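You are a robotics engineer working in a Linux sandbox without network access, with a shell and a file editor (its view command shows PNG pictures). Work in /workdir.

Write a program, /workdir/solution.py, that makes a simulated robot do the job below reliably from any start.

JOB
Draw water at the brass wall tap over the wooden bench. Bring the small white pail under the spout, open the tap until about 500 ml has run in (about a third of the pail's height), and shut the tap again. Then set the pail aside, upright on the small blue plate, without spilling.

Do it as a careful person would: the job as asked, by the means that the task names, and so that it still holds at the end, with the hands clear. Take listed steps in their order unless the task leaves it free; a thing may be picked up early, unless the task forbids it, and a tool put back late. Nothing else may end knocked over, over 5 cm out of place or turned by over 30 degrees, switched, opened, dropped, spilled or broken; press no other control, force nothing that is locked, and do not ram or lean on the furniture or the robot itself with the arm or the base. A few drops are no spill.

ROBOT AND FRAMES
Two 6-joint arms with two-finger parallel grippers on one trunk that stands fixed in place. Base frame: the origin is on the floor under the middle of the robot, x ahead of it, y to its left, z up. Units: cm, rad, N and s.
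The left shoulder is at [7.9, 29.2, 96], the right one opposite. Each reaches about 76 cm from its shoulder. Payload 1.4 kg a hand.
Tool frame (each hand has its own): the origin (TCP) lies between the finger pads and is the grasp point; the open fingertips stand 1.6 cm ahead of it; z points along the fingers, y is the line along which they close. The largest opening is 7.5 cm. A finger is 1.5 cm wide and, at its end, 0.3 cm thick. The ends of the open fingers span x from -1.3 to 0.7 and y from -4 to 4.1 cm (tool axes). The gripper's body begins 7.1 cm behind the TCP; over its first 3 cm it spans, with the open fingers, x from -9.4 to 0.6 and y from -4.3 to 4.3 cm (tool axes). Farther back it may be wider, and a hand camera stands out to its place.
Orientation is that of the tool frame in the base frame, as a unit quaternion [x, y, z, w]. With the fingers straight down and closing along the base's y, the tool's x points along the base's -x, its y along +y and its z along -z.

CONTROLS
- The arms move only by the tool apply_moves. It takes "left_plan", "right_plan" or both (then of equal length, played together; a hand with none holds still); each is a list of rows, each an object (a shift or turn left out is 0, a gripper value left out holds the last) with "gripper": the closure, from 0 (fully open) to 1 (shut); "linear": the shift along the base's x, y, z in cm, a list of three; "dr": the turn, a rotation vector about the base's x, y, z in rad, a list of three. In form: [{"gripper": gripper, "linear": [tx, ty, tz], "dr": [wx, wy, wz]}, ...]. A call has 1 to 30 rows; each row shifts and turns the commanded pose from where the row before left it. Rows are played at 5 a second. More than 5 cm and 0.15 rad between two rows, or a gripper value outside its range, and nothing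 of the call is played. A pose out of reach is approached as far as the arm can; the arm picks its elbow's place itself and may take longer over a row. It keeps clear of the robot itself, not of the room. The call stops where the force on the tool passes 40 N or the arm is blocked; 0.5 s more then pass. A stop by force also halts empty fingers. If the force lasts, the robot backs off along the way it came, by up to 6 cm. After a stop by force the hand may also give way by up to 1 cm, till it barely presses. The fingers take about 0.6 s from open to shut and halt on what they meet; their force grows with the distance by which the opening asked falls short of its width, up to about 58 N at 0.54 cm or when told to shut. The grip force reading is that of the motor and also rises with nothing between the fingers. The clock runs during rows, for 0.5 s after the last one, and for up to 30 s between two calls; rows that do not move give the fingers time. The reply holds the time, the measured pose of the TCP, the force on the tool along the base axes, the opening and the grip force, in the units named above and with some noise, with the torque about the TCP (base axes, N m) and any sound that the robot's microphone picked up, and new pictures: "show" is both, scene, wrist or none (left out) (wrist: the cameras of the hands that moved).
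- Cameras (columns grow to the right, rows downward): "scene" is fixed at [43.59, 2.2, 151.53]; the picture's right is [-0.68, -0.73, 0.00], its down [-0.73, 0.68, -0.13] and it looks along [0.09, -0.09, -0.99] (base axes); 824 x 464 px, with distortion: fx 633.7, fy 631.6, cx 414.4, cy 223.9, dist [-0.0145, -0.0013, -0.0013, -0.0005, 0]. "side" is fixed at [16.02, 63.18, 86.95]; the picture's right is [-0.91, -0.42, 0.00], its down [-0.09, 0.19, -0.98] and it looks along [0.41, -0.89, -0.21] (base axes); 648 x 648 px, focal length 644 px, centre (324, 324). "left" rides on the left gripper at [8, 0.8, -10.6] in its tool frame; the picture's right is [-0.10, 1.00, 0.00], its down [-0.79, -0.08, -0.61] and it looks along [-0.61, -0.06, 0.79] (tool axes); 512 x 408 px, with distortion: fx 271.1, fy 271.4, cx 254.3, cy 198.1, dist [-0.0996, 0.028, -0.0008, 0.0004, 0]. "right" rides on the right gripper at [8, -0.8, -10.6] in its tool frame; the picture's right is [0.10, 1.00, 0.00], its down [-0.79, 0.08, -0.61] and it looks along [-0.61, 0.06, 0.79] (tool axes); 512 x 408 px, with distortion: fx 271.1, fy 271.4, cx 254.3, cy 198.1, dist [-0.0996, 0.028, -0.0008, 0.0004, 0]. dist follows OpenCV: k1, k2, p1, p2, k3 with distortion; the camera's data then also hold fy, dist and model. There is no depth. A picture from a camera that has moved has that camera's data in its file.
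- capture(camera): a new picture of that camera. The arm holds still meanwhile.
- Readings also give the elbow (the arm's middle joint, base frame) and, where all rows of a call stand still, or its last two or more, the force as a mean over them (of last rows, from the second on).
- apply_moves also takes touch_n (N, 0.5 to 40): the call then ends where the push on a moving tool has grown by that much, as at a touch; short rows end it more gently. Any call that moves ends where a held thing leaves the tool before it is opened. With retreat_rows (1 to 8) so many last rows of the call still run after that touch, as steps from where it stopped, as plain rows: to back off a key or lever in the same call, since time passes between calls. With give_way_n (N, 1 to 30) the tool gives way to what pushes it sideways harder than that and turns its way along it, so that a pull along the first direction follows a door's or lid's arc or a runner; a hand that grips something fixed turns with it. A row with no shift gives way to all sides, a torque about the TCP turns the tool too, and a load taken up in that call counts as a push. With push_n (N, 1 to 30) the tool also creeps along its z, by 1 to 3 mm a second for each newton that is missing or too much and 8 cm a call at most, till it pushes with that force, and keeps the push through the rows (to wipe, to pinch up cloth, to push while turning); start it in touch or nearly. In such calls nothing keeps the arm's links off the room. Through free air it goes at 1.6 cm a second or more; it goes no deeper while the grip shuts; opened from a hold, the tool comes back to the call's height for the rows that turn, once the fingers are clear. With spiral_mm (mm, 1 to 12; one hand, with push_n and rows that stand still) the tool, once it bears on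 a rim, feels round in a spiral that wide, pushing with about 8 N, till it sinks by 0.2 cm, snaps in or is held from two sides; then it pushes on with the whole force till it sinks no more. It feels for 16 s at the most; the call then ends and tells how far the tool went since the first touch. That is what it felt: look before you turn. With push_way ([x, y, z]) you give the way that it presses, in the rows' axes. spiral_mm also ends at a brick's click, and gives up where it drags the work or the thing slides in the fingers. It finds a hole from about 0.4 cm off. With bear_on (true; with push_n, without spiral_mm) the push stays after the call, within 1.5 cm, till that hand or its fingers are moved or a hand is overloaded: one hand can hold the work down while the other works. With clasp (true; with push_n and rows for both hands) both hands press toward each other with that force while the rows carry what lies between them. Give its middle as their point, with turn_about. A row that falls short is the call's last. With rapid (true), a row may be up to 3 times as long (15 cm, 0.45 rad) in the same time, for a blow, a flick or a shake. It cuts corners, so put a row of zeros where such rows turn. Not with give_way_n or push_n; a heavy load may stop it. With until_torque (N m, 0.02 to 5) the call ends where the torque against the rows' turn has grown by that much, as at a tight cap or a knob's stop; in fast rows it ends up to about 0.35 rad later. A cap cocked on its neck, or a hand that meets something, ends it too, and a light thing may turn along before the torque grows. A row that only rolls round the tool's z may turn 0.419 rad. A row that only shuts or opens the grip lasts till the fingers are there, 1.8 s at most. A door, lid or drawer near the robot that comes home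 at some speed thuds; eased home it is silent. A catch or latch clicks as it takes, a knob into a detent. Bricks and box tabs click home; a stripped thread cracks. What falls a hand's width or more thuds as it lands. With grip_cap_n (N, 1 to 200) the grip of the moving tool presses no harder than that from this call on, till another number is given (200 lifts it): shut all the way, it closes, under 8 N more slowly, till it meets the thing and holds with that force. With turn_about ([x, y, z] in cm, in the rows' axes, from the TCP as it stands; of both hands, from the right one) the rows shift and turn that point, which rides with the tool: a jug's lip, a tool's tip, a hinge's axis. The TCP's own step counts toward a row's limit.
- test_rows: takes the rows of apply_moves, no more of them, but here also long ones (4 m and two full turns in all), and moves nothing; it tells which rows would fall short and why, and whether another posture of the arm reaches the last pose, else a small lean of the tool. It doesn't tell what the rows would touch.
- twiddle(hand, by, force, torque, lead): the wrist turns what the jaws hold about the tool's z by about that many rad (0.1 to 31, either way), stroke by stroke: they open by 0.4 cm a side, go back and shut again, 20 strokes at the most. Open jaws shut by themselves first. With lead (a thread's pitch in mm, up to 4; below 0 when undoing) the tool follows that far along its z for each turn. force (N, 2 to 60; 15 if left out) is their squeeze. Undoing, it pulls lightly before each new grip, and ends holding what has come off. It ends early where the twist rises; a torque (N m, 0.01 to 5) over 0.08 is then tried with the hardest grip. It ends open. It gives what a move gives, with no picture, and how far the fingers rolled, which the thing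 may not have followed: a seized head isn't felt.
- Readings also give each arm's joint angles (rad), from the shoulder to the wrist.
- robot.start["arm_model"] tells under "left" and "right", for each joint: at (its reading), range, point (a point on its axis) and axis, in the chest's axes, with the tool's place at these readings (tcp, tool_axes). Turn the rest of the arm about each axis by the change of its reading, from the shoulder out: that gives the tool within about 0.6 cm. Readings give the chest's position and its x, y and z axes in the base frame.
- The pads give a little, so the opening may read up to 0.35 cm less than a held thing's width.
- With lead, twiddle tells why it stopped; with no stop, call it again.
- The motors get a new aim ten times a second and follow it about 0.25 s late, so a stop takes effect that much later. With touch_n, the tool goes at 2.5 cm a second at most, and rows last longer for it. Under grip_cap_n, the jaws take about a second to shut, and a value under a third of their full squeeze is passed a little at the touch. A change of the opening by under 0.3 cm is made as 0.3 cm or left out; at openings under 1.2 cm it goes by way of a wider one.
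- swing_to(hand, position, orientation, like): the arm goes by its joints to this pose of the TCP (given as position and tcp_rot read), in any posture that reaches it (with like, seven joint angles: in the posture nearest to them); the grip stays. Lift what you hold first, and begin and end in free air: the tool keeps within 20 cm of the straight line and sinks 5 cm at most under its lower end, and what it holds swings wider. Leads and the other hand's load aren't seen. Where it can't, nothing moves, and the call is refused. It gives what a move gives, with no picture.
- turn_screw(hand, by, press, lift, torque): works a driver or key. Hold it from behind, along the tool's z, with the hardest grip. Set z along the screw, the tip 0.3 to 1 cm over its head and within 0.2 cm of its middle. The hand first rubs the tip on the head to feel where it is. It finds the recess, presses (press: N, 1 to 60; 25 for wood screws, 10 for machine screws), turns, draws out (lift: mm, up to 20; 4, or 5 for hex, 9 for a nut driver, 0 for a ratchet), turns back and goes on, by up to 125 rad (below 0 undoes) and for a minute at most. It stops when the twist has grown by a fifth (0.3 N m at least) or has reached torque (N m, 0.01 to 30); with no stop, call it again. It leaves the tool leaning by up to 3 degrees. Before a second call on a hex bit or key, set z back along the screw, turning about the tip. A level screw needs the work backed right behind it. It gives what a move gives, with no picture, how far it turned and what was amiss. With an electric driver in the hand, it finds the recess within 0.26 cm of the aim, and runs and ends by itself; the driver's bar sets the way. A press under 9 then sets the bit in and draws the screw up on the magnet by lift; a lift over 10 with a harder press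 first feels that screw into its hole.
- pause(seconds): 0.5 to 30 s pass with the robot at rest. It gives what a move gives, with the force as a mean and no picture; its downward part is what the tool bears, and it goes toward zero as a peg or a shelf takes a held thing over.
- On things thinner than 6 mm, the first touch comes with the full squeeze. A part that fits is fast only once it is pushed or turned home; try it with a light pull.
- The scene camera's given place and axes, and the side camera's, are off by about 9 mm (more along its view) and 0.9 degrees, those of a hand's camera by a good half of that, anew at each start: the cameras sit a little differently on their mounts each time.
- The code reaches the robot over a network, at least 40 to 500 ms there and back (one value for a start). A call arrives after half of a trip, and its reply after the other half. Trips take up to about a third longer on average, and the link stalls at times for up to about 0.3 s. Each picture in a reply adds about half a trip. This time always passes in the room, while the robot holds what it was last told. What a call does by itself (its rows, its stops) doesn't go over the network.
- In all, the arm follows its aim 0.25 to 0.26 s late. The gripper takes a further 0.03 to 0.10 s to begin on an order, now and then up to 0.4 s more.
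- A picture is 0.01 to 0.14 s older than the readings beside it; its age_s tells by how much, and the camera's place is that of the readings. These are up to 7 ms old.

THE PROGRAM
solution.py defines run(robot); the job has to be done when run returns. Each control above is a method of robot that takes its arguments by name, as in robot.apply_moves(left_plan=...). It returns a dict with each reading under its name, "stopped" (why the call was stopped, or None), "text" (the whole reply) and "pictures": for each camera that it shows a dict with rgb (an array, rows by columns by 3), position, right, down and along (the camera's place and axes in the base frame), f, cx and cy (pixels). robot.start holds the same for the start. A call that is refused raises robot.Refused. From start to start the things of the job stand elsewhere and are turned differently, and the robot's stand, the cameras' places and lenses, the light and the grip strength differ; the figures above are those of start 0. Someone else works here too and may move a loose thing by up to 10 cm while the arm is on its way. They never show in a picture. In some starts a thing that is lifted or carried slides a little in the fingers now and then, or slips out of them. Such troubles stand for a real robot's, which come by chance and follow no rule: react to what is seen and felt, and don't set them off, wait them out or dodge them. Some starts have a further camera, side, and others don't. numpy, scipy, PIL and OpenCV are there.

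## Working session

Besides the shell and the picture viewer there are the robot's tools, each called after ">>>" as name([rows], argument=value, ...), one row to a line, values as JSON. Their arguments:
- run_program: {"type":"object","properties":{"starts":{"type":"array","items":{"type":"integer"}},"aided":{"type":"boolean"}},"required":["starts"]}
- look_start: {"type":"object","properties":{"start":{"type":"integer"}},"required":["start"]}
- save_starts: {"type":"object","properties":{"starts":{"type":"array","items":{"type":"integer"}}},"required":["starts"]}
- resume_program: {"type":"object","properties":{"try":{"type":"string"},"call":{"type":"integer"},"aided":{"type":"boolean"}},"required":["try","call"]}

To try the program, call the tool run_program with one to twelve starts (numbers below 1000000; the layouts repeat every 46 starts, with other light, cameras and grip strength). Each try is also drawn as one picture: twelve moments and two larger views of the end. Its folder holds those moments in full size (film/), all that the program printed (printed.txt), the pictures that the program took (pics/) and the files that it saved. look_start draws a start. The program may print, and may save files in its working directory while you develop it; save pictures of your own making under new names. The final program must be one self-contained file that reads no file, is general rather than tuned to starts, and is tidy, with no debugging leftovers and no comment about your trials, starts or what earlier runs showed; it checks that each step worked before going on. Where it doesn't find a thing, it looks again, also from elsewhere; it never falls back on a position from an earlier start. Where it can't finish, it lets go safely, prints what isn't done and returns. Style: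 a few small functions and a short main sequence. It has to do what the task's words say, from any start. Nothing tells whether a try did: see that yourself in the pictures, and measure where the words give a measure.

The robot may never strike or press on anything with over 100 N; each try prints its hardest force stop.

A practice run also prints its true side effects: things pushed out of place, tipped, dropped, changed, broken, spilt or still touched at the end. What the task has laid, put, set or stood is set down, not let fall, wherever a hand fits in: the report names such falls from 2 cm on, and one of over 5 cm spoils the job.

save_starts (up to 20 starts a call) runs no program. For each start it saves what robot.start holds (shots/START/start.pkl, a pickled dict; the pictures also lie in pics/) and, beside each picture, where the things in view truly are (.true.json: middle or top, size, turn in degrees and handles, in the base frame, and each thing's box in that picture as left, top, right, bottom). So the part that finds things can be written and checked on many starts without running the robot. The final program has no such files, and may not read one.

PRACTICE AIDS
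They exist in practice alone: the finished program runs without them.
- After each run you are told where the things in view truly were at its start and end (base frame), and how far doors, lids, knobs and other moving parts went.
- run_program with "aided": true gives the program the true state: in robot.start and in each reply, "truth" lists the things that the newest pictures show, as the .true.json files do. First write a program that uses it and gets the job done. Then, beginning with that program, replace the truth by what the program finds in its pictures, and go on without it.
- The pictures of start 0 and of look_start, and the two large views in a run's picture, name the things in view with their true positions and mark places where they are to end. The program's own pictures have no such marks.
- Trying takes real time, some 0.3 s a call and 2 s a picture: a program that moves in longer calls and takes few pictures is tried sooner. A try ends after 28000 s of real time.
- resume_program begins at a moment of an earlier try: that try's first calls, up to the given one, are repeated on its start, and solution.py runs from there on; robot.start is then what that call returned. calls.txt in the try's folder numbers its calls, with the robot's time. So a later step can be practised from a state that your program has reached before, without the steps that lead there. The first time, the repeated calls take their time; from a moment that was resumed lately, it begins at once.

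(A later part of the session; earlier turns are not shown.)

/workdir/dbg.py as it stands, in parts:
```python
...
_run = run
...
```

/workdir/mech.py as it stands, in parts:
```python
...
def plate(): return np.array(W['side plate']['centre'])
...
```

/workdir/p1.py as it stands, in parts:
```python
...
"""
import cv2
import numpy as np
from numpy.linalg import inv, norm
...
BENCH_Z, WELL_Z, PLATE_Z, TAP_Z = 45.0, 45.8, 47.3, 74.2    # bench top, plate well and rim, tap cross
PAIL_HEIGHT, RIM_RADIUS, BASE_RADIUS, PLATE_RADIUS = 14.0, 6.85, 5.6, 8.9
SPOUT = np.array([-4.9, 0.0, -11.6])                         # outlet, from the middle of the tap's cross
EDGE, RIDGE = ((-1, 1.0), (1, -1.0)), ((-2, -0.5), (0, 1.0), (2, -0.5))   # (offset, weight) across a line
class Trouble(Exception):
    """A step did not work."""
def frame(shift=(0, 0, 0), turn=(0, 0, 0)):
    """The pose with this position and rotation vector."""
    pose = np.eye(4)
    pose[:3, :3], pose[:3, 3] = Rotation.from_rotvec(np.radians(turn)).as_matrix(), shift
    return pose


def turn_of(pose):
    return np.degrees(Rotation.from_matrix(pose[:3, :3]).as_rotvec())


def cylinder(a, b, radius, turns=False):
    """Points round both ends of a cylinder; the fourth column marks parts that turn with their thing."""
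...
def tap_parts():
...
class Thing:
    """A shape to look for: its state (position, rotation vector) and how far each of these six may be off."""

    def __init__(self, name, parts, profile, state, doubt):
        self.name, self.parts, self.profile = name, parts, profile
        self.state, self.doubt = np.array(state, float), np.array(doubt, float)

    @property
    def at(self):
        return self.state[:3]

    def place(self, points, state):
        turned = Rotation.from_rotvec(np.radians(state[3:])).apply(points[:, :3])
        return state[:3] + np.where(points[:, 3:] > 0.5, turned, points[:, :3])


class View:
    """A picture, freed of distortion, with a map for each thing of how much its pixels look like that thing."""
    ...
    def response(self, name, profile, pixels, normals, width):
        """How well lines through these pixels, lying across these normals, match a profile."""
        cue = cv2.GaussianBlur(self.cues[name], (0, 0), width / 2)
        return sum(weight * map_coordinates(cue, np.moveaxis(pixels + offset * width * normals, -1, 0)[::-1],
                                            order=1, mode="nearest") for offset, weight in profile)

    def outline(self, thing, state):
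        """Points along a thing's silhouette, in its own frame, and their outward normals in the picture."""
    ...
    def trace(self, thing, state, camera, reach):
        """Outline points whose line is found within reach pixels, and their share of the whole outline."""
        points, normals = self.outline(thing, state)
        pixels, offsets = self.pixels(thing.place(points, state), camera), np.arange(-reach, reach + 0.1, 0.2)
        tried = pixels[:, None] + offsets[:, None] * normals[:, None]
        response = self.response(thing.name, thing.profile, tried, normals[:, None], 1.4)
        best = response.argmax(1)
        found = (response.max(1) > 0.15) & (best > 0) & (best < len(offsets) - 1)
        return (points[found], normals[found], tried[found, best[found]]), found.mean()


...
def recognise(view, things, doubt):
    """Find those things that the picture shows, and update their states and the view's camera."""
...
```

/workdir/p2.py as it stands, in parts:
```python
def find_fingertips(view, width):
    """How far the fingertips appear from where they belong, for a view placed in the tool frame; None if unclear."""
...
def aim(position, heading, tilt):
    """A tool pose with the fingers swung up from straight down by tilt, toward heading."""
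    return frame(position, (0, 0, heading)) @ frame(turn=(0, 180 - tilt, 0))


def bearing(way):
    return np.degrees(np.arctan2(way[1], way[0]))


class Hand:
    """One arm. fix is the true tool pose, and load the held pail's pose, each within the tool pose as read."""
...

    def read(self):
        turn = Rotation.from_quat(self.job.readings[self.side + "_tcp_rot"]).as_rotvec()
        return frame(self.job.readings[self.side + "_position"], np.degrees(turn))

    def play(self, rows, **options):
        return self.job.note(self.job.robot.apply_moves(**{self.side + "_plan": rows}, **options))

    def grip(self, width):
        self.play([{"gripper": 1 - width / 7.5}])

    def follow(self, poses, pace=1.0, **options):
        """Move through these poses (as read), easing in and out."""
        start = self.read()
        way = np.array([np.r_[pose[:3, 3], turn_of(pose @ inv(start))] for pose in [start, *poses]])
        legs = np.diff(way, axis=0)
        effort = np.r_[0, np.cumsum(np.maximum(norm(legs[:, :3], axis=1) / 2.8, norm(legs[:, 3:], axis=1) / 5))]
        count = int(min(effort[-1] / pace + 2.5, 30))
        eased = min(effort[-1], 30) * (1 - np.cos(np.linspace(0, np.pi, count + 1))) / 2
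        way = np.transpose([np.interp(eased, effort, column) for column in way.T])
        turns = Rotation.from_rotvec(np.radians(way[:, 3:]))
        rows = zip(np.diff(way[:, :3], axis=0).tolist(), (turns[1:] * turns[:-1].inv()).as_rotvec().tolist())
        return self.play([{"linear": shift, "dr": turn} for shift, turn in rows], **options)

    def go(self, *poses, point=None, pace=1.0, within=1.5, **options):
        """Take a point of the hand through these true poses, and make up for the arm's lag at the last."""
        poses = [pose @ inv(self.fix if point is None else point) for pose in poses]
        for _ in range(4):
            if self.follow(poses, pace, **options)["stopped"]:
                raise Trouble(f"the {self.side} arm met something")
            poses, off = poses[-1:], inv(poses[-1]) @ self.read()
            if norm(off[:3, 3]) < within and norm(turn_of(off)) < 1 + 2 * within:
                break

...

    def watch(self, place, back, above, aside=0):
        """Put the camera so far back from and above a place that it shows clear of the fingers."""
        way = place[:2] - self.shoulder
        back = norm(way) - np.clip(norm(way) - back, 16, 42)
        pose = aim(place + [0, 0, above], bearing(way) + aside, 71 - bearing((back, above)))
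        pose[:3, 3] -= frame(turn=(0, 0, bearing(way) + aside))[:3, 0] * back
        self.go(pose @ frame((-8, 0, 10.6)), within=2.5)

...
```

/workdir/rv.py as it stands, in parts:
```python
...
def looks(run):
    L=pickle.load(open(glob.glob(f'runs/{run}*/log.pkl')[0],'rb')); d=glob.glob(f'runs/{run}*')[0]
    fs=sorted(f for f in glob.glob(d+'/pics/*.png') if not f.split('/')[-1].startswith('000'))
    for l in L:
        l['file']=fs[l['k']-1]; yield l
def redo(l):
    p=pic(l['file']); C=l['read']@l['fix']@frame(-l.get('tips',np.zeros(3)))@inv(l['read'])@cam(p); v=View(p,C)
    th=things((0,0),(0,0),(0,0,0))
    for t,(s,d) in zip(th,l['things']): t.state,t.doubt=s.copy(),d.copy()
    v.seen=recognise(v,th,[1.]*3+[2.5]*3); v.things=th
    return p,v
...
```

>>> run_program(starts=[1], aided=true)

```text
start 1: the program ran to its end; ended at 35 s after 218 calls; force stops 0; side effects: none; picture: runs/014_start1/film.png
truly, at the start (base frame, cm): small berry pail middle [42.1, -13.6, 52.0], turned -152.0 degrees; side plate middle [43.0, 21.5, 46.2], turned -26.0 degrees; shower flow control middle [58.9, -22.5, 104.0], turned to 0.0 degrees (shut 0.0, open 90.0); tap head middle [59.1, 0.0, 73.5], turned to 0.0 degrees (shut 0.0, open 85.0)
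truly, at the end (base frame, cm): small berry pail middle [42.1, -13.6, 52.0], turned -152.0 degrees; side plate middle [43.0, 21.5, 46.2], turned -26.0 degrees; tap head middle [59.1, 0.0, 73.5], turned to 0.0 degrees (shut 0.0, open 85.0); shower flow control middle [58.9, -22.5, 104.0], turned to 0.0 degrees (shut 0.0, open 90.0); dining bench middle [44.0, -5.8, 22.5], turned -90.0 degrees
truly, parts that move: shower flow control turns from 0 (shut) to 90 (open) degrees: 0 at the start, 0 to 0 on the way, 0 at the end; tap head turns from 0 (shut) to 85 (open) degrees: 0 at the start, 0 to 0 on the way, 0 at the end
6:  6.0   4.5   6.0 | lh-24 el 1.61:  4.5   4.5   5.0 
(59.1, 0) phi -45 lean 20: | lh-8 el 1.66:  8.5   6.5   9.0 | lh-16 el 1.62:  8.0   7.0   9.5 | lh-24 el 1.58:  8.0   7.0   8.5 
(59.1, 0) phi -60 lean 0: | lh-8 el 1.64:  1.0   0.5   1.5 | lh-16 el 1.60:  2.0   1.0   2.0 | lh-24 el 1.54:  3.0   2.0   3.0 
(59.1, 0) phi -60 lean 12: | lh-8 el 1.66:  5.0   4.5   6.0 | lh-16 el 1.62:  4.5   4.5   5.0 | lh-24 el 1.57:  5.0   4.0   5.0 
(59.1, 0) phi -60 lean 20: | lh-8 el 1.63:  7.5   7.0   9.5 | lh-16 el 1.59:  7.0   6.5   7.0 | lh-24 el 1.53:  6.5   6.0   6.5 
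(59.1, 0) phi -80 lean 0: | lh-8 el 1.59:  1.5   0.5   1.5 | lh-16 el 1.55:  2.5   1.5   2.5 | lh-24 el 1.49:  4.0   2.5   3.5 
(59.1, 0) phi -80 lean 12: | lh-8 el 1.61:  3.5   3.0   4.0 | lh-16 el 1.55:  4.5   3.5   4.5 | lh-24 el 1.49:  5.5   4.5   5.5 
(59.1, 0) phi -80 lean 20: | lh-8 el 1.58:  5.0   4.5   5.0 | lh-16 el 1.52:  6.0   5.0   6.0 | lh-24 el 1.45:  7.0   5.5   7.0 
(69.1, 0) phi -25 lean 0: | lh-8 el 1.02:  0.0   0.0   0.0 | lh-16 el 0.95:  0.0  -0.5   0.5 | lh-24 el 0.83:  1.0   0.0   1.0 
(69.1, 0) phi -25 lean 12: | lh-8 el 1.13:  4.5   4.0   5.5 | lh-16 el 1.07:  4.5   3.5   5.0 | lh-24 el 0.99:  3.0   3.5   4.0 
(69.1, 0) phi -25 lean 20: | lh-8 el 1.12:  7.0   5.0  >7.0 | lh-16 el 1.06:  7.5  >6.0  >7.0 | lh-24 el 1.00:  6.5   5.5  >7.0 
(69.1, 0) phi -45 lean 0: | lh-8 el 1.06:  1.0   1.0   1.5 | lh-16 el 0.98:  1.5   0.5   1.5 | lh-24 el 0.87:  2.5   1.5   2.5 
(69.1, 0) phi -45 lean 12: | lh-8 el 1.14:  5.5   4.5   6.0 | lh-16 el 1.07:  5.0   5.0   6.0 | lh-24 el 0.98:  4.5   4.0   5.0 
(69.1, 0) phi -45 lean 20: | lh-8 el 1.12: >9.0  >6.0  >7.0 | lh-16 el 1.05:  8.0  >6.0  >7.0 | lh-24 el 0.96:  7.0  >6.0  >7.0 
(69.1, 0) phi -60 lean 0: | lh-8 el 1.02:  1.5   0.5   1.5 | lh-16 el 0.93:  2.5   1.0   2.5 | lh-24 el 0.80:  3.0   2.0   3.0 
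(69.1, 0) phi -60 lean 12: | lh-8 el 1.08:  4.5   4.5   5.0 | lh-16 el 1.00:  4.5   4.0   5.0 | lh-24 el 0.89:  5.0   4.0   5.0 
(69.1, 0) phi -60 lean 20: | lh-8 el 1.05:  7.5  >6.0  >7.0 | lh-16 el 0.96:  6.5  >6.0  >7.0 | lh-24 el 0.84:  6.5  >6.0   6.5 
(69.1, 0) phi -80 lean 0: | lh-8 el 0.92:  1.5   0.5   1.5 | lh-16 el 0.81:  2.5   1.5   2.5 | lh-24 el 0.65:  4.0   2.5   4.0 
(69.1, 0) phi -80 lean 12: | lh-8 el 0.96:  4.0   3.0   4.0 | lh-16 el 0.85:  5.0   4.0   5.0 | lh-24 el 0.69:  6.0   4.5   6.0 
(69.1, 0) phi -80 lean 20: | lh-8 el 0.93:  5.0   4.5   5.0 | lh-16 el 0.80:  6.0   5.0   6.0 | lh-24 el 0.61:  7.0  >6.0  >7.0
```

View /workdir/v/b.png

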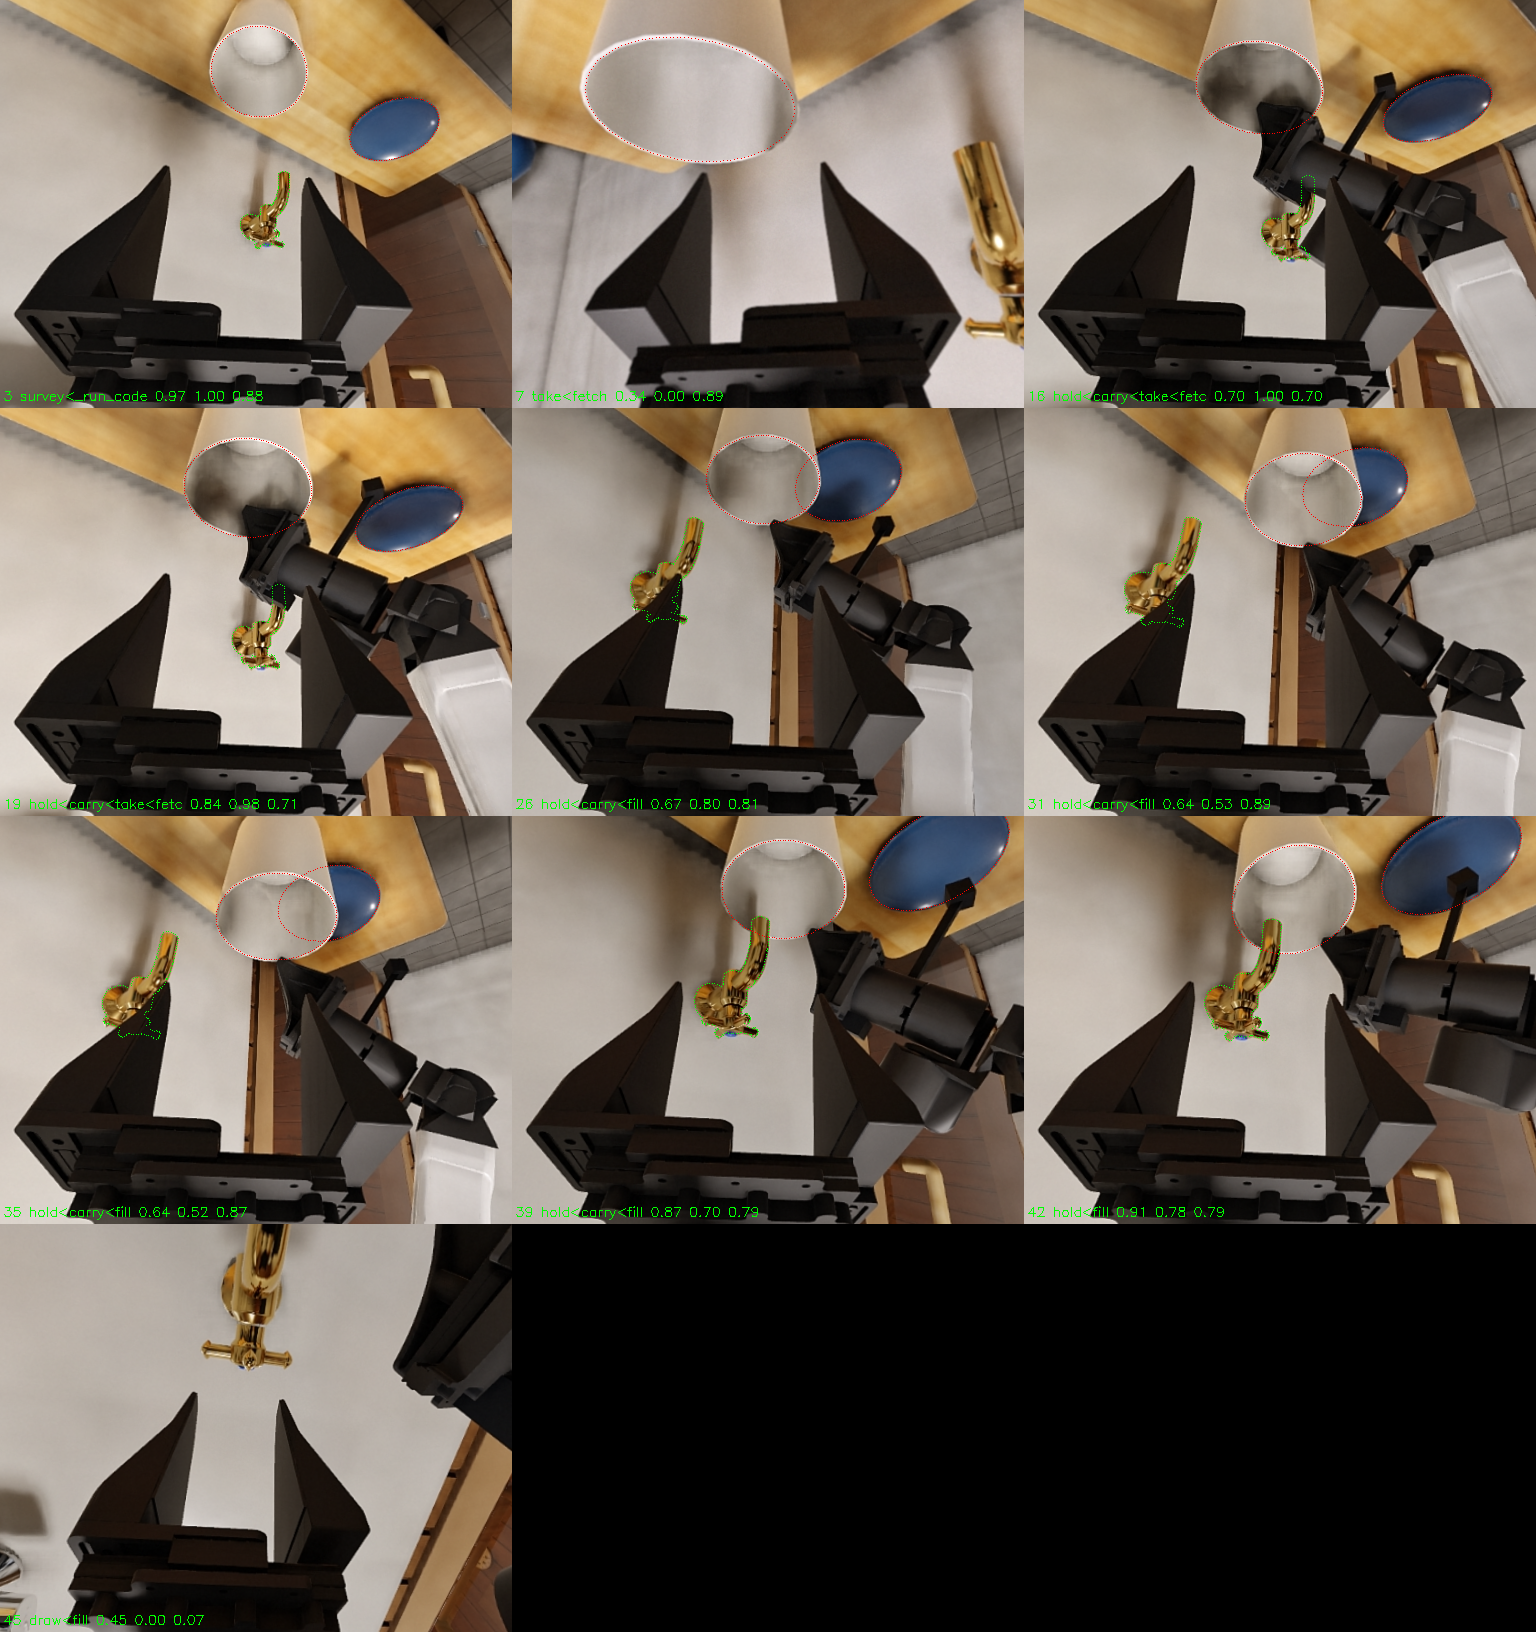

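```bash
cd /workdir && cat > ev.py <<'E'
"""errors of the held/standing pail against truth, for several rim radii"""
import sys; from rv import *; import vt,p1
from multiprocessing import Pool
def one(a):
    l,R=a; vt.RIM_RADIUS=R
    p,v=redo(l); tap,pl,pa=v.things; t=l['truth'].get('small berry pail')
    if pa not in v.seen or tap not in v.seen or not t: return None
    off=l['off']; P=frame(pa.at,pa.state[3:]); e=P[:3,3]-7*P[:3,2]+off-t['centre']
    ray=pa.at-v.camera[:3,3]; d=norm(ray); ray/=d; side=np.cross([0,0,1],ray); side/=norm(side); up=np.cross(ray,side)
    return l['side'][0],l['n'],d,e,np.array([e@ray,e@side,e@up]),np.degrees(np.arccos(P[2,2]))-t['tilt']
if __name__=='__main__':
  for run in sys.argv[1:]:
    L=list(looks(run)); T=[l['truth']['tap head']['centre'] for l in L if 'tap head' in l['truth']][0]
    for l in L: l['off']=np.r_[np.array(T[:2])-L[-1]['post'][0][:2],0]
    L=[l for l in L if 'hold' in l['who'] or 'set_down' in l['who']]
    for R in (6.85,6.95):
        with Pool(8) as P: r=[x for x in P.map(one,[(l,R) for l in L]) if x]
        for s in 'lr':
            q=[x for x in r if x[0]==s]
            if q: print(run,R,s,len(q),'xyz',np.mean([x[3] for x in q],0),'sd',np.std([x[3] for x in q],0),'ray/side/up',np.mean([x[4] for x in q],0),'sd',np.std([x[4] for x in q],0),'lean %.1f'%np.mean([x[5] for x in q]))
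E
nproc; OMP_NUM_THREADS=1 python3 ev.py 013_start1 013_start4
```

```text
2
013_start1 6.85 r 7 xyz [-0.05 -0.12  0.58] sd [0.42 0.26 0.34] ray/side/up [-0.5  -0.12  0.31] sd [0.55 0.18 0.1 ] lean 0.2
013_start1 6.95 r 7 xyz [0.21 0.08 0.24] sd [0.42 0.27 0.35] ray/side/up [-0.03 -0.13  0.3 ] sd [0.57 0.19 0.1 ] lean 0.2
013_start4 6.85 l 5 xyz [ 0.67 -0.53  0.05] sd [0.27 0.37 0.17] ray/side/up [0.6  0.16 0.61] sd [0.39 0.22 0.19] lean 0.4
013_start4 6.85 r 4 xyz [-0.24 -0.23  0.65] sd [0.4  0.07 0.08] ray/side/up [-0.68 -0.05  0.27] sd [0.26 0.21 0.25] lean 0.9
013_start4 6.95 l 5 xyz [ 0.92 -0.83 -0.27] sd [0.25 0.35 0.16] ray/side/up [1.11 0.15 0.61] sd [0.34 0.22 0.19] lean 0.4
013_start4 6.95 r 4 xyz [ 0.01 -0.05  0.37] sd [0.45 0.1  0.1 ] ray/side/up [-0.26 -0.04  0.26] sd [0.33 0.21 0.25] lean 1.0
```

```bash
cd /workdir && python3 - <<'E'
s=open('p1.py').read()
s=s.replace("14.0, 6.85, 5.6, 8.9","14.0, 6.92, 5.6, 8.9")
s=s.replace('''"""Outline points whose line is found within reach pixels, and their share of the whole outline."""''','''"""Outline points whose line is found within reach pixels, and their share of the outline in the picture."""''')
s=s.replace('''        found = (response.max(1) > 0.15) & (best > 0) & (best < len(offsets) - 1)
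        return (points[found], normals[found], tried[found, best[found]]), found.mean()''','''        shown = np.all((pixels > 0) & (pixels < self.light.shape[::-1]), axis=1)
        found = shown & (response.max(1) > 0.15) & (best > 0) & (best < len(offsets) - 1)
        return (points[found], normals[found], tried[found, best[found]]), found.mean() / max(shown.mean(), 0.7)''')
open('p1.py','w').write(s)
s=open('p2.py').read()
head=s[:s.index('    def watch(self, place')]
head=head.replace('''        return self.play([{"linear": shift, "dr": turn} for shift, turn in rows], **options)
''','''        return self.play([{"linear": shift, "dr": turn} for shift, turn in rows])
''').replace("def follow(self, poses, pace=1.0, **options)","def follow(self, poses, pace=1.0)").replace("within=1.5, **options)","within=1.5)").replace("self.follow(poses, pace, **options)","self.follow(poses, pace)")
head=head.replace('''            poses, off = poses[-1:]''','''            if self.slipped:
                raise Trouble("the pail slipped in the fingers")
            poses, off = poses[-1:]''')
head=head.replace('''    def read(self):''','''    @property
    def slipped(self):
        return self.load is not None and self.width < 0.3

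    def read(self):''')
tail='''    def watch(self, place, distance, aside=0):
        """Put the camera so far back from and above a place that it shows clear of the fingers."""
        way = place[:2] - self.shoulder
        back = norm(way) - np.clip(norm(way) - distance, 16, 42)
        above = max(distance, back)
        pose = frame(place, (0, 0, bearing(way) + aside)) @ aim((-back, 0, above), 0, 66 - bearing((back, above)))
        self.go(pose @ frame((-8, 0, 10.6)), within=2.5)

    def rest(self):
        self.go(aim((30, 30 * self.sign, 88), 0, 10), within=3)

    def let_go(self):
        """Open the fingers and draw them back and up."""
        self.load = None
        self.grip(4)
        self.go(frame((0, 0, 4)) @ self.read() @ self.fix @ frame((0, 0, -6)), pace=0.5)
        self.grip(7.5)


# ---------------------------------------------------------------- the job

STANDING, CARRIED = (9, 9, 0.4, 1, 1, 0.01), (2, 2, 1.5, 6, 6, 0.01)     # doubts about the pail's state
OPENING, FLOW = 45, 30.0


class Job:
    def __init__(self, robot):
        self.robot, self.readings = robot, robot.start
        self.left, self.right = Hand(self, "left"), Hand(self, "right")
        ring = lambda radius: [cylinder((0, 0, 0), (0, 0, 0), radius, True)]
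        self.tap = Thing("tap", tap_parts(), EDGE, (64, 0, TAP_Z, 0, 0, 0), (15, 20, 0.01, 0.01, 0.01, 1))
        self.plate = Thing("plate", ring(PLATE_RADIUS), EDGE, (48, 0, PLATE_Z, 0, 0, 0), (22, 42, 0.01, 0.01, 0.01, 0.01))
        self.pail = Thing("pail", ring(RIM_RADIUS), RIDGE, (48, -5, BENCH_Z + PAIL_HEIGHT, 0, 0, 0), (22, 42, *STANDING[2:]))
        self.volume = 0.0

    def note(self, reply):
        """Keep a reply's readings, and follow the pail in the hand that holds it."""
        self.readings = reply
        for hand in (self.left, self.right):
            if hand.load is not None:
                pose = hand.read() @ hand.load
                self.pail.state, self.pail.doubt = np.r_[pose[:3, 3], turn_of(pose)], np.array(CARRIED)
        return reply

    def other(self, hand):
        return self.left if hand is self.right else self.right

    def look(self, hand):
        """Take a picture with this hand's camera and learn from it where the things and the hand are."""
        picture = hand.play([{"linear": [0, 0, 0]}], show="wrist")["pictures"][hand.side]
        axes = Rotation.from_matrix(np.transpose([picture["right"], picture["down"], picture["along"]]))
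        mount = inv(hand.read()) @ frame(picture["position"], np.degrees(axes.as_rotvec()))
        view = View(picture, mount)
        shift = find_fingertips(view, hand.width) if 3 < hand.width < 7 else None
        view.shift = shift
        hand.tips += [] if shift is None else [shift]
        mount = frame(-np.median(hand.tips or [np.zeros(3)], axis=0)) @ mount
        view.camera = hand.read() @ hand.fix @ mount
        view.seen = recognise(view, [self.tap, self.plate, self.pail], [1.0] * 3 + [2.5] * 3)
        hand.fix = inv(hand.read()) @ view.camera @ inv(mount)
        for thing in view.seen:
            thing.doubt[:2] = np.minimum(thing.doubt[:2], 0.01 if thing is self.tap else 9)
        holder = self.other(hand)
        if holder.load is not None:
            holder.load = inv(holder.read()) @ frame(self.pail.at, self.pail.state[3:])
        return view

    def see(self, hand, *things):
        """Get these things into one picture, from other places too if need be."""
        for distance, aside in ((27, 0), (30, 20), (30, -20), (40, 0)):
            hand.watch(np.mean([thing.at for thing in things], axis=0), distance, aside)
            view = self.look(hand)
            if set(things) <= set(view.seen):
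                return view
        raise Trouble(" and ".join(thing.name for thing in things) + " not found")

    def survey(self):
        self.left.rest()
        seen = set()
        for place in ((50, -10, 55), (55, 5, 60), (42, -25, 52), (42, 10, 50)):
            self.right.watch(np.array(place), 38)
            seen.update(self.look(self.right).seen)
            if len(seen) == 3:
                return
        raise Trouble("tap, plate and pail were not all found")

    def spout(self):
        return (self.tap.at + SPOUT)[:2]

    def floor(self, place, margin=0):
        """How high the pail's base has to be at a place to clear the bench and the plate."""
        return np.interp(norm(place - self.plate.at[:2]), (0.5, 3, 14 + margin, 14.5 + 2 * margin),
                         (WELL_Z, PLATE_Z, PLATE_Z, BENCH_Z))

    def carried(self, hand, place, lean=None):
        """The pail's pose when carried at a place: low, and where room is short ducking under the spout."""
        floor, way = self.floor(place, 3), self.spout() - place
        if lean is None:
            lean = np.interp(floor, (WELL_Z, PLATE_Z), (0, 16)) * np.interp(norm(way), (3.7, 5.5, 10, 14), (0, 1, 1, 0))
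        slant = np.radians(abs(lean))
        height = floor + 1.5 + PAIL_HEIGHT * np.cos(slant) + BASE_RADIUS * np.sin(slant)
        return (frame((*place, height), lean * np.cross((0, 0, 1), (*way, 0)) / norm(way))
                @ frame(turn=(0, 0, hand.heading(place))))

    def hold(self, hand, goal, *beside):
        """Bring the pail to a pose, and correct it till the other hand's camera shows it there."""
        for _ in range(3):
            hand.go(goal(), point=hand.load, pace=0.35, within=0.6)
            view = self.see(self.other(hand), self.pail, *beside)
            if norm(self.pail.at - goal()[:3, 3]) < 0.8:
                break
        return view

    def carry(self, hand, place):
        """Carry the pail to a place in short legs, on a spiral round the spout."""
        self.other(hand).rest()
        spiral = np.geomspace(*[complex(*(self.spout() - end)) for end in (self.pail.at[:2], place)], 24)
        for leg in np.array_split(spiral, 1 + int(np.abs(np.diff(spiral)).sum() / 8)):
            hand.go(*[self.carried(hand, self.spout() - (step.real, step.imag)) for step in leg],
                    point=hand.load, pace=0.35, within=0.7)

    def take(self, hand):
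        """Pinch the pail's wall on this hand's side, and lift."""
        self.other(hand).rest()
        hand.grip(6)
        for _ in range(4):
            before, heading = self.pail.at.copy(), hand.heading(self.pail.at)
            hand.go(frame(before, (0, 0, heading)) @ aim((-5, 4.5 * hand.sign, 6), 0, 33))
            if self.pail not in self.look(hand).seen:
                self.see(hand, self.pail)
            elif norm(self.pail.at - before) < 2.5:
                break
        else:
            raise Trouble("the pail was not found")
        pail = frame(self.pail.at, self.pail.state[3:]) @ frame(turn=(0, 0, heading))
        pinch = pail @ frame((2, 6.2 * hand.sign, -3.3), (-5.7 * hand.sign, 0, 0))
        hand.go(pinch @ aim((-3, 0, 6.8), 0, 54), within=0.8)
        hand.go(pinch @ aim((0, 0, 0), 0, 54), pace=0.4, within=0.5)
        hand.grip(0)
        if not 0.3 < hand.width < 1.5:
            raise Trouble("the fingers missed the pail's rim")
        hand.load = inv(hand.read()) @ pail
        self.hold(hand, lambda: self.carried(hand, self.pail.at[:2]))

    def set_down(self, hand, place):
        """Lower the pail till it stands at a place close below it, and let go."""
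        standing = frame((*place, self.floor(place) + PAIL_HEIGHT), (0, 0, hand.heading(place)))
        hand.follow([frame((0, 0, -1.0)) @ standing @ inv(hand.load)], pace=0.15)
        self.see(self.other(hand), self.pail)
        self.pail.state[3:], self.pail.doubt = 0, np.array(STANDING)
        hand.let_go()
        hand.rest()

    def free_spot(self):
        """The place on the bench nearest to the pail where either hand can pinch it."""
        x, y = np.meshgrid(self.tap.at[0] + np.arange(-25, -5), np.arange(-35, 25))
        spots = np.c_[x.ravel(), y.ravel()]
        away = lambda place: norm(spots - place[:2], axis=1)
        lack = np.max([away(self.left.shoulder) - 52, away(self.right.shoulder) - 56,
                       18.5 - away(self.plate.at), 16 - away(self.spout()), 0 * x.ravel()], axis=0)
        return spots[np.argmin(30 * lack + away(self.pail.at))]

    def fetch(self):
        """Get the pail into the left hand; the right hand first passes it over if it stands too far off."""
        if norm(self.pail.at[:2] - self.left.shoulder) > 57 and norm(self.pail.at[:2] - self.spout()) > 8:
            self.take(self.right)
            spot = self.free_spot()
            self.carry(self.right, spot)
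            self.see(self.left, self.pail)
            self.set_down(self.right, self.pail.at[:2])
        self.take(self.left)

    def before_spout(self, distance):
        return self.spout() + distance * np.array([-0.76, 0.65])

    def draw(self, seconds):
        """Take the tap's front rod, open the tap for so long and shut it."""
        hand = self.right
        hand.grip(4.5)
        for back, above in ((11, 1), (7, 0.5)):
            hand.go(aim(self.tap.at + (-back, 0, above), 0, 72), within=0.8)
            if self.tap not in self.look(hand).seen:
                raise Trouble("the tap was not seen between the fingers")
        hand.go(aim(self.tap.at + (-3.4, 0, 0.2), 0, 72), pace=0.4, within=0.25)
        hand.grip(0)
        if not 0.6 < hand.width < 1.4:
            raise Trouble("the fingers missed the tap")
        axis = (hand.read() @ inv(hand.read() @ hand.fix) @ frame(self.tap.at))[:3, 3]
        swing = lambda angle: frame(axis, (0, 0, angle)) @ frame(-axis) @ shut
        shut = hand.read()
        try:
            hand.follow([swing(angle) for angle in np.linspace(0, OPENING, 6)[1:]])
            hand.play([{"linear": [0, 0, 0]}], show="wrist")
            self.note(self.robot.pause(seconds=seconds))
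        finally:
            hand.follow([swing(angle) for angle in np.linspace(OPENING, 0, 6)[1:]] + [frame((0, 1.2, 0)) @ swing(-6)])
            hand.play([{"linear": [0, 0, 0]}], show="wrist")
        hand.follow([shut])
        hand.let_go()

    def fill(self):
        self.carry(self.left, self.before_spout(10))
        self.hold(self.left, lambda: self.carried(self.left, self.before_spout(10)), self.tap)
        self.carry(self.left, self.before_spout(3.7))
        self.hold(self.left, lambda: self.carried(self.left, self.before_spout(3.7)), self.tap)
        self.hold(self.left, lambda: self.carried(self.left, self.before_spout(3.7), -18), self.tap)
        for seconds in (6, 6):
            self.draw(seconds)
            self.see(self.right, self.pail, self.tap)
            self.hold(self.left, lambda: self.carried(self.left, self.before_spout(3.7), -18), self.tap)
        self.hold(self.left, lambda: self.carried(self.left, self.before_spout(3.7)), self.tap)

    def serve(self):
        if norm(self.plate.at[:2] - self.spout()) > 10:
            self.carry(self.left, self.before_spout(10))
        self.see(self.right, self.plate)
        self.carry(self.left, self.plate.at[:2])
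        self.hold(self.left, lambda: self.carried(self.left, self.plate.at[:2]), self.plate)
        self.set_down(self.left, self.plate.at[:2])
        self.see(self.right, self.pail, self.plate)


def run(robot):
    job = Job(robot)
    job.survey()
    job.fetch()
    job.fill()
    job.serve()
'''
open('p2.py','w').write(head+tail)
E
cat p1.py p2.py dbg.py > solution.py; python3 -c "import solution"
```

```text
(no output)
```

>>> run_program(starts=[3,4], aided=true)

```text
start 3: the program ran to its end; ended at 47 s after 20 calls; force stops 0; side effects: small berry pail is still touched; picture: runs/015_start3/film.png
truly, at the start (base frame, cm): small berry pail middle [44.9, -15.1, 52.0], turned -76.0 degrees; side plate middle [44.1, 4.1, 46.2], turned 177.0 degrees; tap head middle [69.1, 0.0, 73.5], turned to 0.0 degrees (shut 0.0, open 85.0)
truly, at the end (base frame, cm): small berry pail middle [43.0, -9.6, 55.4], turned -98.0 degrees; side plate middle [44.1, 4.1, 46.2], turned 177.0 degrees; dining bench middle [54.0, -17.0, 22.5], turned -90.0 degrees; tap head middle [69.1, 0.0, 73.5], turned to 0.0 degrees (shut 0.0, open 85.0)
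truly, parts that move: tap head turns from 0 (shut) to 85 (open) degrees: 0 at the start, 0 to 0 on the way, 0 at the end
0.2] F [-1.2, -0.8, 3.4] M [0.02, -0.06, 0.05] w 6.01 el 1.845
  10 r t23.6 take<fetch to [ 50.25 -19.65  55.76] err [-0.08 -0.04 -0.24] [ 0.4  0.3 -0.2] F [-0.2, 0.2, 2.5] M [0.0, 0.04, 0.02] w 6.01 el 1.838
  11 r grip 0 -> 1.05 56.2
  12 r t27.1 hold<take<fetch to [ 50.08 -19.48  58.57] err [-0.57 -0.15 -0.92] [-0.5  0.7 -0.3] F [1.4, 0.9, -3.8] M [-0.09, -0.12, 0.0] w 0.41 el 1.918
  13 r t28.6 hold<take<fetch to [ 50.08 -19.48  58.57] err [-0.37 -0.13 -0.34] [-0.4  1.1 -0.2] F [-1.0, 1.0, -0.6] M [-0.11, -0.02, -0.1] w 0.39 el 1.925
  14 l t32.5 watch<hold<take to [34.89 -4.84 82.04] err [0.02 0.18 0.22] [-0.9 -0.   0.2] F [-3.0, 4.3, 0.2] M [-0.04, -0.01, 0.07] w 7.5 el 1.63
LOOK 15 left t33.6 hold<take<fetch {'tap': 0.25, 'plate': 0.0, 'pail': 0.62} fix [-0.6  -0.98  1.01] [-2.85 -0.36 -1.7 ] tips None
        pail [ 45.34 -12.66  54.02] lean 4.3 true [46.0, -13.6, 53.2] 4
  16 r t36.1 hold<take<fetch to [ 49.87 -19.67  60.44] err [-0.23 -0.08 -0.23] [0.4 0.9 0.5] F [1.9, -0.8, -4.9] M [0.02, 0.04, 0.04] w 0.39 el 2.007
  17 l t37.6 watch<hold<take to [36.21 -2.34 81.68] err [-0.12 -0.48  0.22] [-0.7 -0.2 -0.8] F [-0.6, 0.6, 0.1] M [-0.05, 0.02, 0.02] w 7.5 el 1.609
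LOOK 18 left t38.7 hold<take<fetch {'tap': 0.77, 'plate': 0.17, 'pail': 0.69} fix [-0.27 -2.14  0.89] [-2.26 -0.21 -3.17] tips None
        head -0.1 (true 0.0) anchor [-0.29  2.41] pail [ 46.57 -14.52  54.8 ] lean 3.2 true [46.3, -14.1, 54.9] 2
  19 l t43.5 rest<carry<fetch to [28.34 31.54 87.42] err [ 0.23  0.36 -0.4 ] [0.3 0.7 0.4] F [5.3, -1.0, -0.1] M [0.06, -0.08, 0.04] w 7.5 el 2.293
  20 r t46.6 carry<fetch to [ 46.08 -14.72  61.25] err [ 0.29 -0.15  0.18] [ 0.1 -0.7 -0.4] F [0.3, -0.3, -4.1] M [-0.02, -0.03, -0.03] w 0.22 el 2.105
Traceback (most recent call last):
  File "solution.py", line 542, in run
    try: _run(robot)
         ~~~~^^^^^^^
  File "solution.py", line 489, in run
    job.fetch()
    ~~~~~~~~~^^
  File "solution.py", line 431, in fetch
    self.carry(self.right, spot)
    ~~~~~~~~~~^^^^^^^^^^^^^^^^^^
  File "solution.py", line 382, in carry
    hand.go(*[self.carried(hand, self.spout() - (step.real, step.imag)) for step in leg],
    ~~~~~~~^^^^^^^^^^^^^^^^^^^^^^^^^^^^^^^^^^^^^^^^^^^^^^^^^^^^^^^^^^^^^^^^^^^^^^^^^^^^^^
  File "solution.py", line 254, in go
    raise Trouble("the pail slipped in the fingers")
<run_path>.Trouble: the pail slipped in the fingers

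start 4: the program ran to its end; ended at 27 s after 13 calls; force stops 0; side effects: none; picture: runs/015_start4/film.png
truly, at the start (base frame, cm): small berry pail middle [58.1, -20.8, 52.0], turned -117.0 degrees; side plate middle [58.5, 7.9, 46.2], turned -180.0 degrees; shower flow control middle [68.9, -22.5, 104.0], turned to 0.0 degrees (shut 0.0, open 90.0); tap head middle [69.1, 0.0, 73.5], turned to 0.0 degrees (shut 0.0, open 85.0)
truly, at the end (base frame, cm): small berry pail middle [55.7, -15.2, 52.0], turned -117.0 degrees; side plate middle [58.5, 7.9, 46.2], turned -180.0 degrees; dining bench middle [54.0, -9.5, 22.5], turned -90.0 degrees; tap head middle [69.1, 0.0, 73.5], turned to 0.0 degrees (shut 0.0, open 85.0)
truly, parts that move: shower flow control turns from 0 (shut) to 90 (open) degrees: 0 at the start, 0 to 0 on the way, 0 at the end; tap head turns from 0 (shut) to 85 (open) degrees: 0 at the start, 0 to 0 on the way, 0 at the end
   1 l t2.2 rest<survey to [30. 30. 88.] err [-0.02 -0.04 -0.19] [0.3 0.1 0. ] F [4.6, 0.4, 0.3] M [0.0, 0.07, -0.04] w 7.52 el 2.258
   2 r t4.5 watch<survey to [ 31.92 -18.24  84.75] err [ 0.23 -0.03 -0.12] [ 0.2  0.4 -0.4] F [4.7, 1.9, -1.3] M [-0.03, 0.08, -0.09] w 7.52 el 2.227
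LOOK 3 right t5.4 survey<_run_code {'tap': 0.97, 'plate': 1.0, 'pail': 0.79} fix [ 0.4  -0.59  1.46] [-0.8  -1.66 -2.96] tips None
        head 0.2 (true 0.0) anchor [-0.98  0.48] plate [58.03  7.21] true [58.5, 7.9, 46.2] pail [ 59.3  -21.17  52.03] lean 0.6 true [58.1, -20.8, 52.0] 0
   4 l t10.1 rest<take<fetch to [30. 30. 88.] err [-0.03  0.   -0.15] [0.2 0.1 0.1] F [0.1, -0.5, -0.8] M [0.01, 0.0, 0.06] w 7.52 el 2.26
   5 r grip 6 -> 6.0 0.1
   6 r t14.8 take<fetch to [ 55.49 -25.22  63.6 ] err [-0.38  0.42  0.64] [ 0.1 -0.1  0.7] F [-3.6, -0.7, 3.0] M [-0.04, 0.03, 0.03] w 6.0 el 1.641
LOOK 7 right t15.7 take<fetch {'tap': 0.43, 'plate': 0.15, 'pail': 0.79} fix [-0.27 -0.64  0.83] [ 0.71 -1.24 -3.26] tips [-0.84 -0.46  0.09]
        pail [ 56.93 -21.36  52.13] lean 0.8 true [58.1, -20.8, 52.0] 0
   8 r t18.7 take<fetch to [ 57.34 -27.95  62.  ] err [ 0.63 -0.12  0.15] [ 0.1 -0.8 -0.5] F [-0.4, -0.2, 1.8] M [-0.03, 0.01, 0.01] w 6.0 el 1.782
   9 r t21.2 take<fetch to [ 60.27 -27.42  55.19] err [ 0.7  -0.35  0.7 ] [ 0.1 -1.7 -0.2] F [-3.8, 0.0, 5.6] M [0.09, -0.09, 0.02] w 6.0 el 1.443
  10 r t22.6 take<fetch to [ 60.27 -27.42  55.19] err [ 0.62 -0.17  0.46] [ 0.3 -1.1 -0.4] F [-3.4, -2.2, 5.8] M [0.12, 0.11, 0.07] w 6.0 el 1.435
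  11 r t23.9 take<fetch to [ 60.27 -27.42  55.19] err [ 0.61 -0.13  0.46] [ 0.3 -1.  -0.3] F [-0.9, -1.7, 1.3] M [0.28, 0.07, 0.06] w 6.0 el 1.433
  12 r t25.2 take<fetch to [ 60.27 -27.42  55.19] err [ 0.42 -0.04  0.39] [ 0.2 -1.2 -0.4] F [-1.0, -2.9, 4.0] M [0.37, 0.14, 0.13] w 6.0 el 1.445
  13 r grip 0 -> 0.0 38.3
Traceback (most recent call last):
  File "solution.py", line 542, in run
    try: _run(robot)
         ~~~~^^^^^^^
  File "solution.py", line 489, in run
    job.fetch()
    ~~~~~~~~~^^
  File "solution.py", line 429, in fetch
    self.take(self.right)
    ~~~~~~~~~^^^^^^^^^^^^
  File "solution.py", line 404, in take
    raise Trouble("the fingers missed the pail's rim")
<run_path>.Trouble: the fingers missed the pail's rim
```

```bash
cd /workdir && python3 - <<'E'
s=open('p1.py').read()
s=s.replace("import cv2\n","from contextlib import suppress\n\nimport cv2\n",1)
open('p1.py','w').write(s)
s=open('p2.py').read()
a=s.index('    def take(self, hand):'); b=s.index('    def free_spot(self):')
s=s[:a]+'''    def pinch(self, hand, shift, tilt):
        """A tool pose near the place where this hand pinches the pail's wall."""
        pail = frame(self.pail.at, self.pail.state[3:]) @ frame(turn=(0, 0, hand.heading(self.pail.at)))
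        return pail @ frame((2, 6.2 * hand.sign, -3.2), (-5.7 * hand.sign, 0, 0)) @ aim(shift, 0, tilt)

    def take(self, hand):
        """Come down to the pail, following it with the hand's camera, pinch its wall and lift."""
        self.other(hand).rest()
        hand.grip(6)
        for height in (11, 6.5, 6.5, 6.5):
            before = self.pail.at.copy()
            hand.go(self.pinch(hand, (-4, 0, height), 36), within=1)
            if self.pail not in self.look(hand).seen:
                raise Trouble("the pail is not where it was")
            if height < 7 and norm(self.pail.at - before) < 1.5:
                break
        hand.go(self.pinch(hand, (-2, 0, 4.5), 48), self.pinch(hand, (0, 0, 0), 53), pace=0.6, within=1.2)
        hand.grip(0)
        if not 0.3 < hand.width < 1.6:
            raise Trouble("the fingers missed the pail's rim")
        hand.load = inv(hand.read()) @ frame(self.pail.at, self.pail.state[3:]) @ frame(turn=(0, 0, hand.heading(self.pail.at)))
        place = self.pail.at[:2].copy()
        self.hold(hand, lambda: self.carried(hand, place))

    def set_down(self, hand, place):
        """Lower the pail till it stands at a place close below it, and let go."""
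        standing = frame((*place, self.floor(place) + PAIL_HEIGHT), (0, 0, hand.heading(place)))
        for _ in range(2):
            if hand.width > 0.1:
                hand.follow([frame((0, 0, -1.0)) @ standing @ inv(hand.load)], pace=0.15)
            with suppress(Trouble):
                self.see(self.other(hand), self.pail)
            if self.pail.at[2] < standing[2, 3] + 0.8:
                break
        hand.let_go()
        hand.rest()
        self.pail.state[3:], self.pail.doubt = 0, np.array(STANDING)

'''+s[b:]
s=s.replace("STANDING, CARRIED = (9, 9, 0.4, 1, 1, 0.01)","STANDING, CARRIED = (9, 9, 1, 5, 5, 0.01)").replace("(22, 42, *STANDING[2:])","(22, 42, 0.4, 1, 1, 0.01)")
a=s.index('    def fill(self):')
s=s[:a]+'''    def fill(self):
        self.carry(self.left, self.before_spout(10))
        self.hold(self.left, lambda: self.carried(self.left, self.before_spout(10)), self.tap)
        self.carry(self.left, self.before_spout(3.7))
        self.hold(self.left, lambda: self.carried(self.left, self.before_spout(3.7)), self.tap)
        self.hold(self.left, lambda: self.carried(self.left, self.before_spout(3.7), -18), self.tap)
        while self.volume < 450:
            self.draw(6)
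            self.volume += 250
            self.see(self.right, self.pail, self.tap)
            self.hold(self.left, lambda: self.carried(self.left, self.before_spout(3.7), -18), self.tap)
        self.hold(self.left, lambda: self.carried(self.left, self.before_spout(3.7)), self.tap)

    def serve(self):
        if norm(self.plate.at[:2] - self.spout()) > 10 > norm(self.pail.at[:2] - self.spout()):
            self.carry(self.left, self.before_spout(10))
        self.see(self.right, self.plate)
        self.carry(self.left, self.plate.at[:2])
        self.hold(self.left, lambda: self.carried(self.left, self.plate.at[:2]), self.plate)
        self.set_down(self.left, self.plate.at[:2])
        self.see(self.right, self.pail, self.plate)

    def clear(self):
        """Stand the pail where it is, and take both hands away."""
        for hand in (self.right, self.left):
            if hand.load is None and hand.width < 7:
                hand.let_go()
        for hand in (self.right, self.left):
            if hand.load is not None:
                with suppress(Trouble):
                    self.see(self.other(hand), self.pail)
                self.set_down(hand, self.pail.at[:2])


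def run(robot):
    job = Job(robot)
    for _ in range(8):
        try:
            job.clear()
            job.survey()
            job.fetch()
            if job.volume < 450:
                job.fill()
            job.serve()
            return
        except Trouble as trouble:
            print("TROUBLE", trouble)
'''
open('p2.py','w').write(s)
s=open('dbg.py').read()
s=s.replace("""    try: _run(robot)
    except Exception: traceback.print_exc(file=sys.stdout)
""","""    import contextlib
    with open('log.txt', 'w') as f, contextlib.redirect_stdout(f):
        try: _run(robot)
        except Exception: traceback.print_exc(file=sys.stdout)
    print(''.join(l for l in open('log.txt') if l.startswith(('TROUBLE', 'Trace', '  File', 'LEVEL', 'Not', 'Done')) or 'Error' in l)[-900:])
""")
open('dbg.py','w').write(s)
E
cat p1.py p2.py dbg.py > solution.py; python3 -c "import solution"
```

```text
(no output)
```

>>> run_program(starts=[2,3,4], aided=true)

```text
start 2: the program ran to its end; ended at 411 s after 199 calls; force stops 5, the hardest at 52 N; side effects: side plate was pushed out of place; picture: runs/016_start2/film.png
truly, at the start (base frame, cm): small berry pail middle [45.6, -20.1, 52.0], turned 44.0 degrees; side plate middle [42.6, 4.6, 46.2], turned -122.0 degrees; shower flow control middle [58.9, -27.5, 104.0], turned to 0.0 degrees (shut 0.0, open 90.0); tap head middle [59.1, -5.0, 73.5], turned to 0.0 degrees (shut 0.0, open 85.0)
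truly, at the end (base frame, cm): small berry pail middle [52.5, -3.2, 52.6], turned 108.0 degrees; side plate middle [42.9, 3.4, 48.5], turned -116.0 degrees; tap head middle [59.1, -5.0, 73.5], turned to -0.0 degrees (shut 0.0, open 85.0); dining bench middle [44.0, -19.9, 22.5], turned -90.0 degrees; shower flow control middle [58.9, -27.5, 104.0], turned to 0.0 degrees (shut 0.0, open 90.0)
truly, parts that move: shower flow control turns from 0 (shut) to 90 (open) degrees: 0 at the start, 0 to 0 on the way, 0 at the end; tap head turns from 0 (shut) to 85 (open) degrees: 0 at the start, 0 to 43.5 on the way, -0 at the end
TROUBLE the pail is not where it was
TROUBLE the pail is not where it was
TROUBLE the left arm met something
TROUBLE the left arm met something
TROUBLE the left arm met something
TROUBLE the left arm met something
TROUBLE the left arm met something
TROUBLE the left arm met something

start 3: the program ran to its end; ended at 663 s after 292 calls; force stops 0; side effects: spilled 11 ml or g; small berry pail is still touched; picture: runs/016_start3/film.png
truly, at the start (base frame, cm): small berry pail middle [44.9, -15.1, 52.0], turned -76.0 degrees; side plate middle [44.1, 4.1, 46.2], turned 177.0 degrees; tap head middle [69.1, 0.0, 73.5], turned to 0.0 degrees (shut 0.0, open 85.0)
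truly, at the end (base frame, cm): small berry pail middle [58.5, 4.6, 52.5], turned 91.0 degrees; side plate middle [42.7, 4.5, 46.2], turned -175.0 degrees; tap head middle [69.1, 0.0, 73.5], turned to -0.0 degrees (shut 0.0, open 85.0); dining bench middle [54.0, -17.0, 22.5], turned -90.0 degrees
truly, parts that move: tap head turns from 0 (shut) to 85 (open) degrees: 0 at the start, 0 to 45.6 on the way, -0 at the end; shower flow control turns from 0 (shut) to 90 (open) degrees: 0 at the start, 0 to 0 on the way, 0 at the end
TROUBLE the left arm met something
TROUBLE the left arm met something
TROUBLE the left arm met something
TROUBLE the left arm met something
TROUBLE the left arm met something
TROUBLE the left arm met something
TROUBLE the left arm met something
TROUBLE the left arm met something

start 4: the program ran to its end; ended at 603 s after 306 calls; force stops 1, the hardest at 40 N; side effects: none; picture: runs/016_start4/film.png
truly, at the start (base frame, cm): small berry pail middle [58.1, -20.8, 52.0], turned -117.0 degrees; side plate middle [58.5, 7.9, 46.2], turned -180.0 degrees; shower flow control middle [68.9, -22.5, 104.0], turned to 0.0 degrees (shut 0.0, open 90.0); tap head middle [69.1, 0.0, 73.5], turned to 0.0 degrees (shut 0.0, open 85.0)
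truly, at the end (base frame, cm): small berry pail middle [58.3, 7.5, 52.7], turned 27.0 degrees; side plate middle [58.5, 7.4, 46.2], turned -118.0 degrees; tap head middle [69.1, 0.0, 73.5], turned to -0.0 degrees (shut 0.0, open 85.0); dining bench middle [54.0, -9.5, 22.5], turned -90.0 degrees; shower flow control middle [68.9, -22.5, 104.0], turned to 0.0 degrees (shut 0.0, open 90.0)
truly, parts that move: shower flow control turns from 0 (shut) to 90 (open) degrees: 0 at the start, 0 to 0 on the way, 0 at the end; tap head turns from 0 (shut) to 85 (open) degrees: 0 at the start, 0 to 44.2 on the way, -0 at the end
TROUBLE the left arm met something
TROUBLE the left arm met something
TROUBLE the pail is not where it was
TROUBLE the pail is not where it was
TROUBLE the left arm met something
TROUBLE the left arm met something
TROUBLE the left arm met something
```

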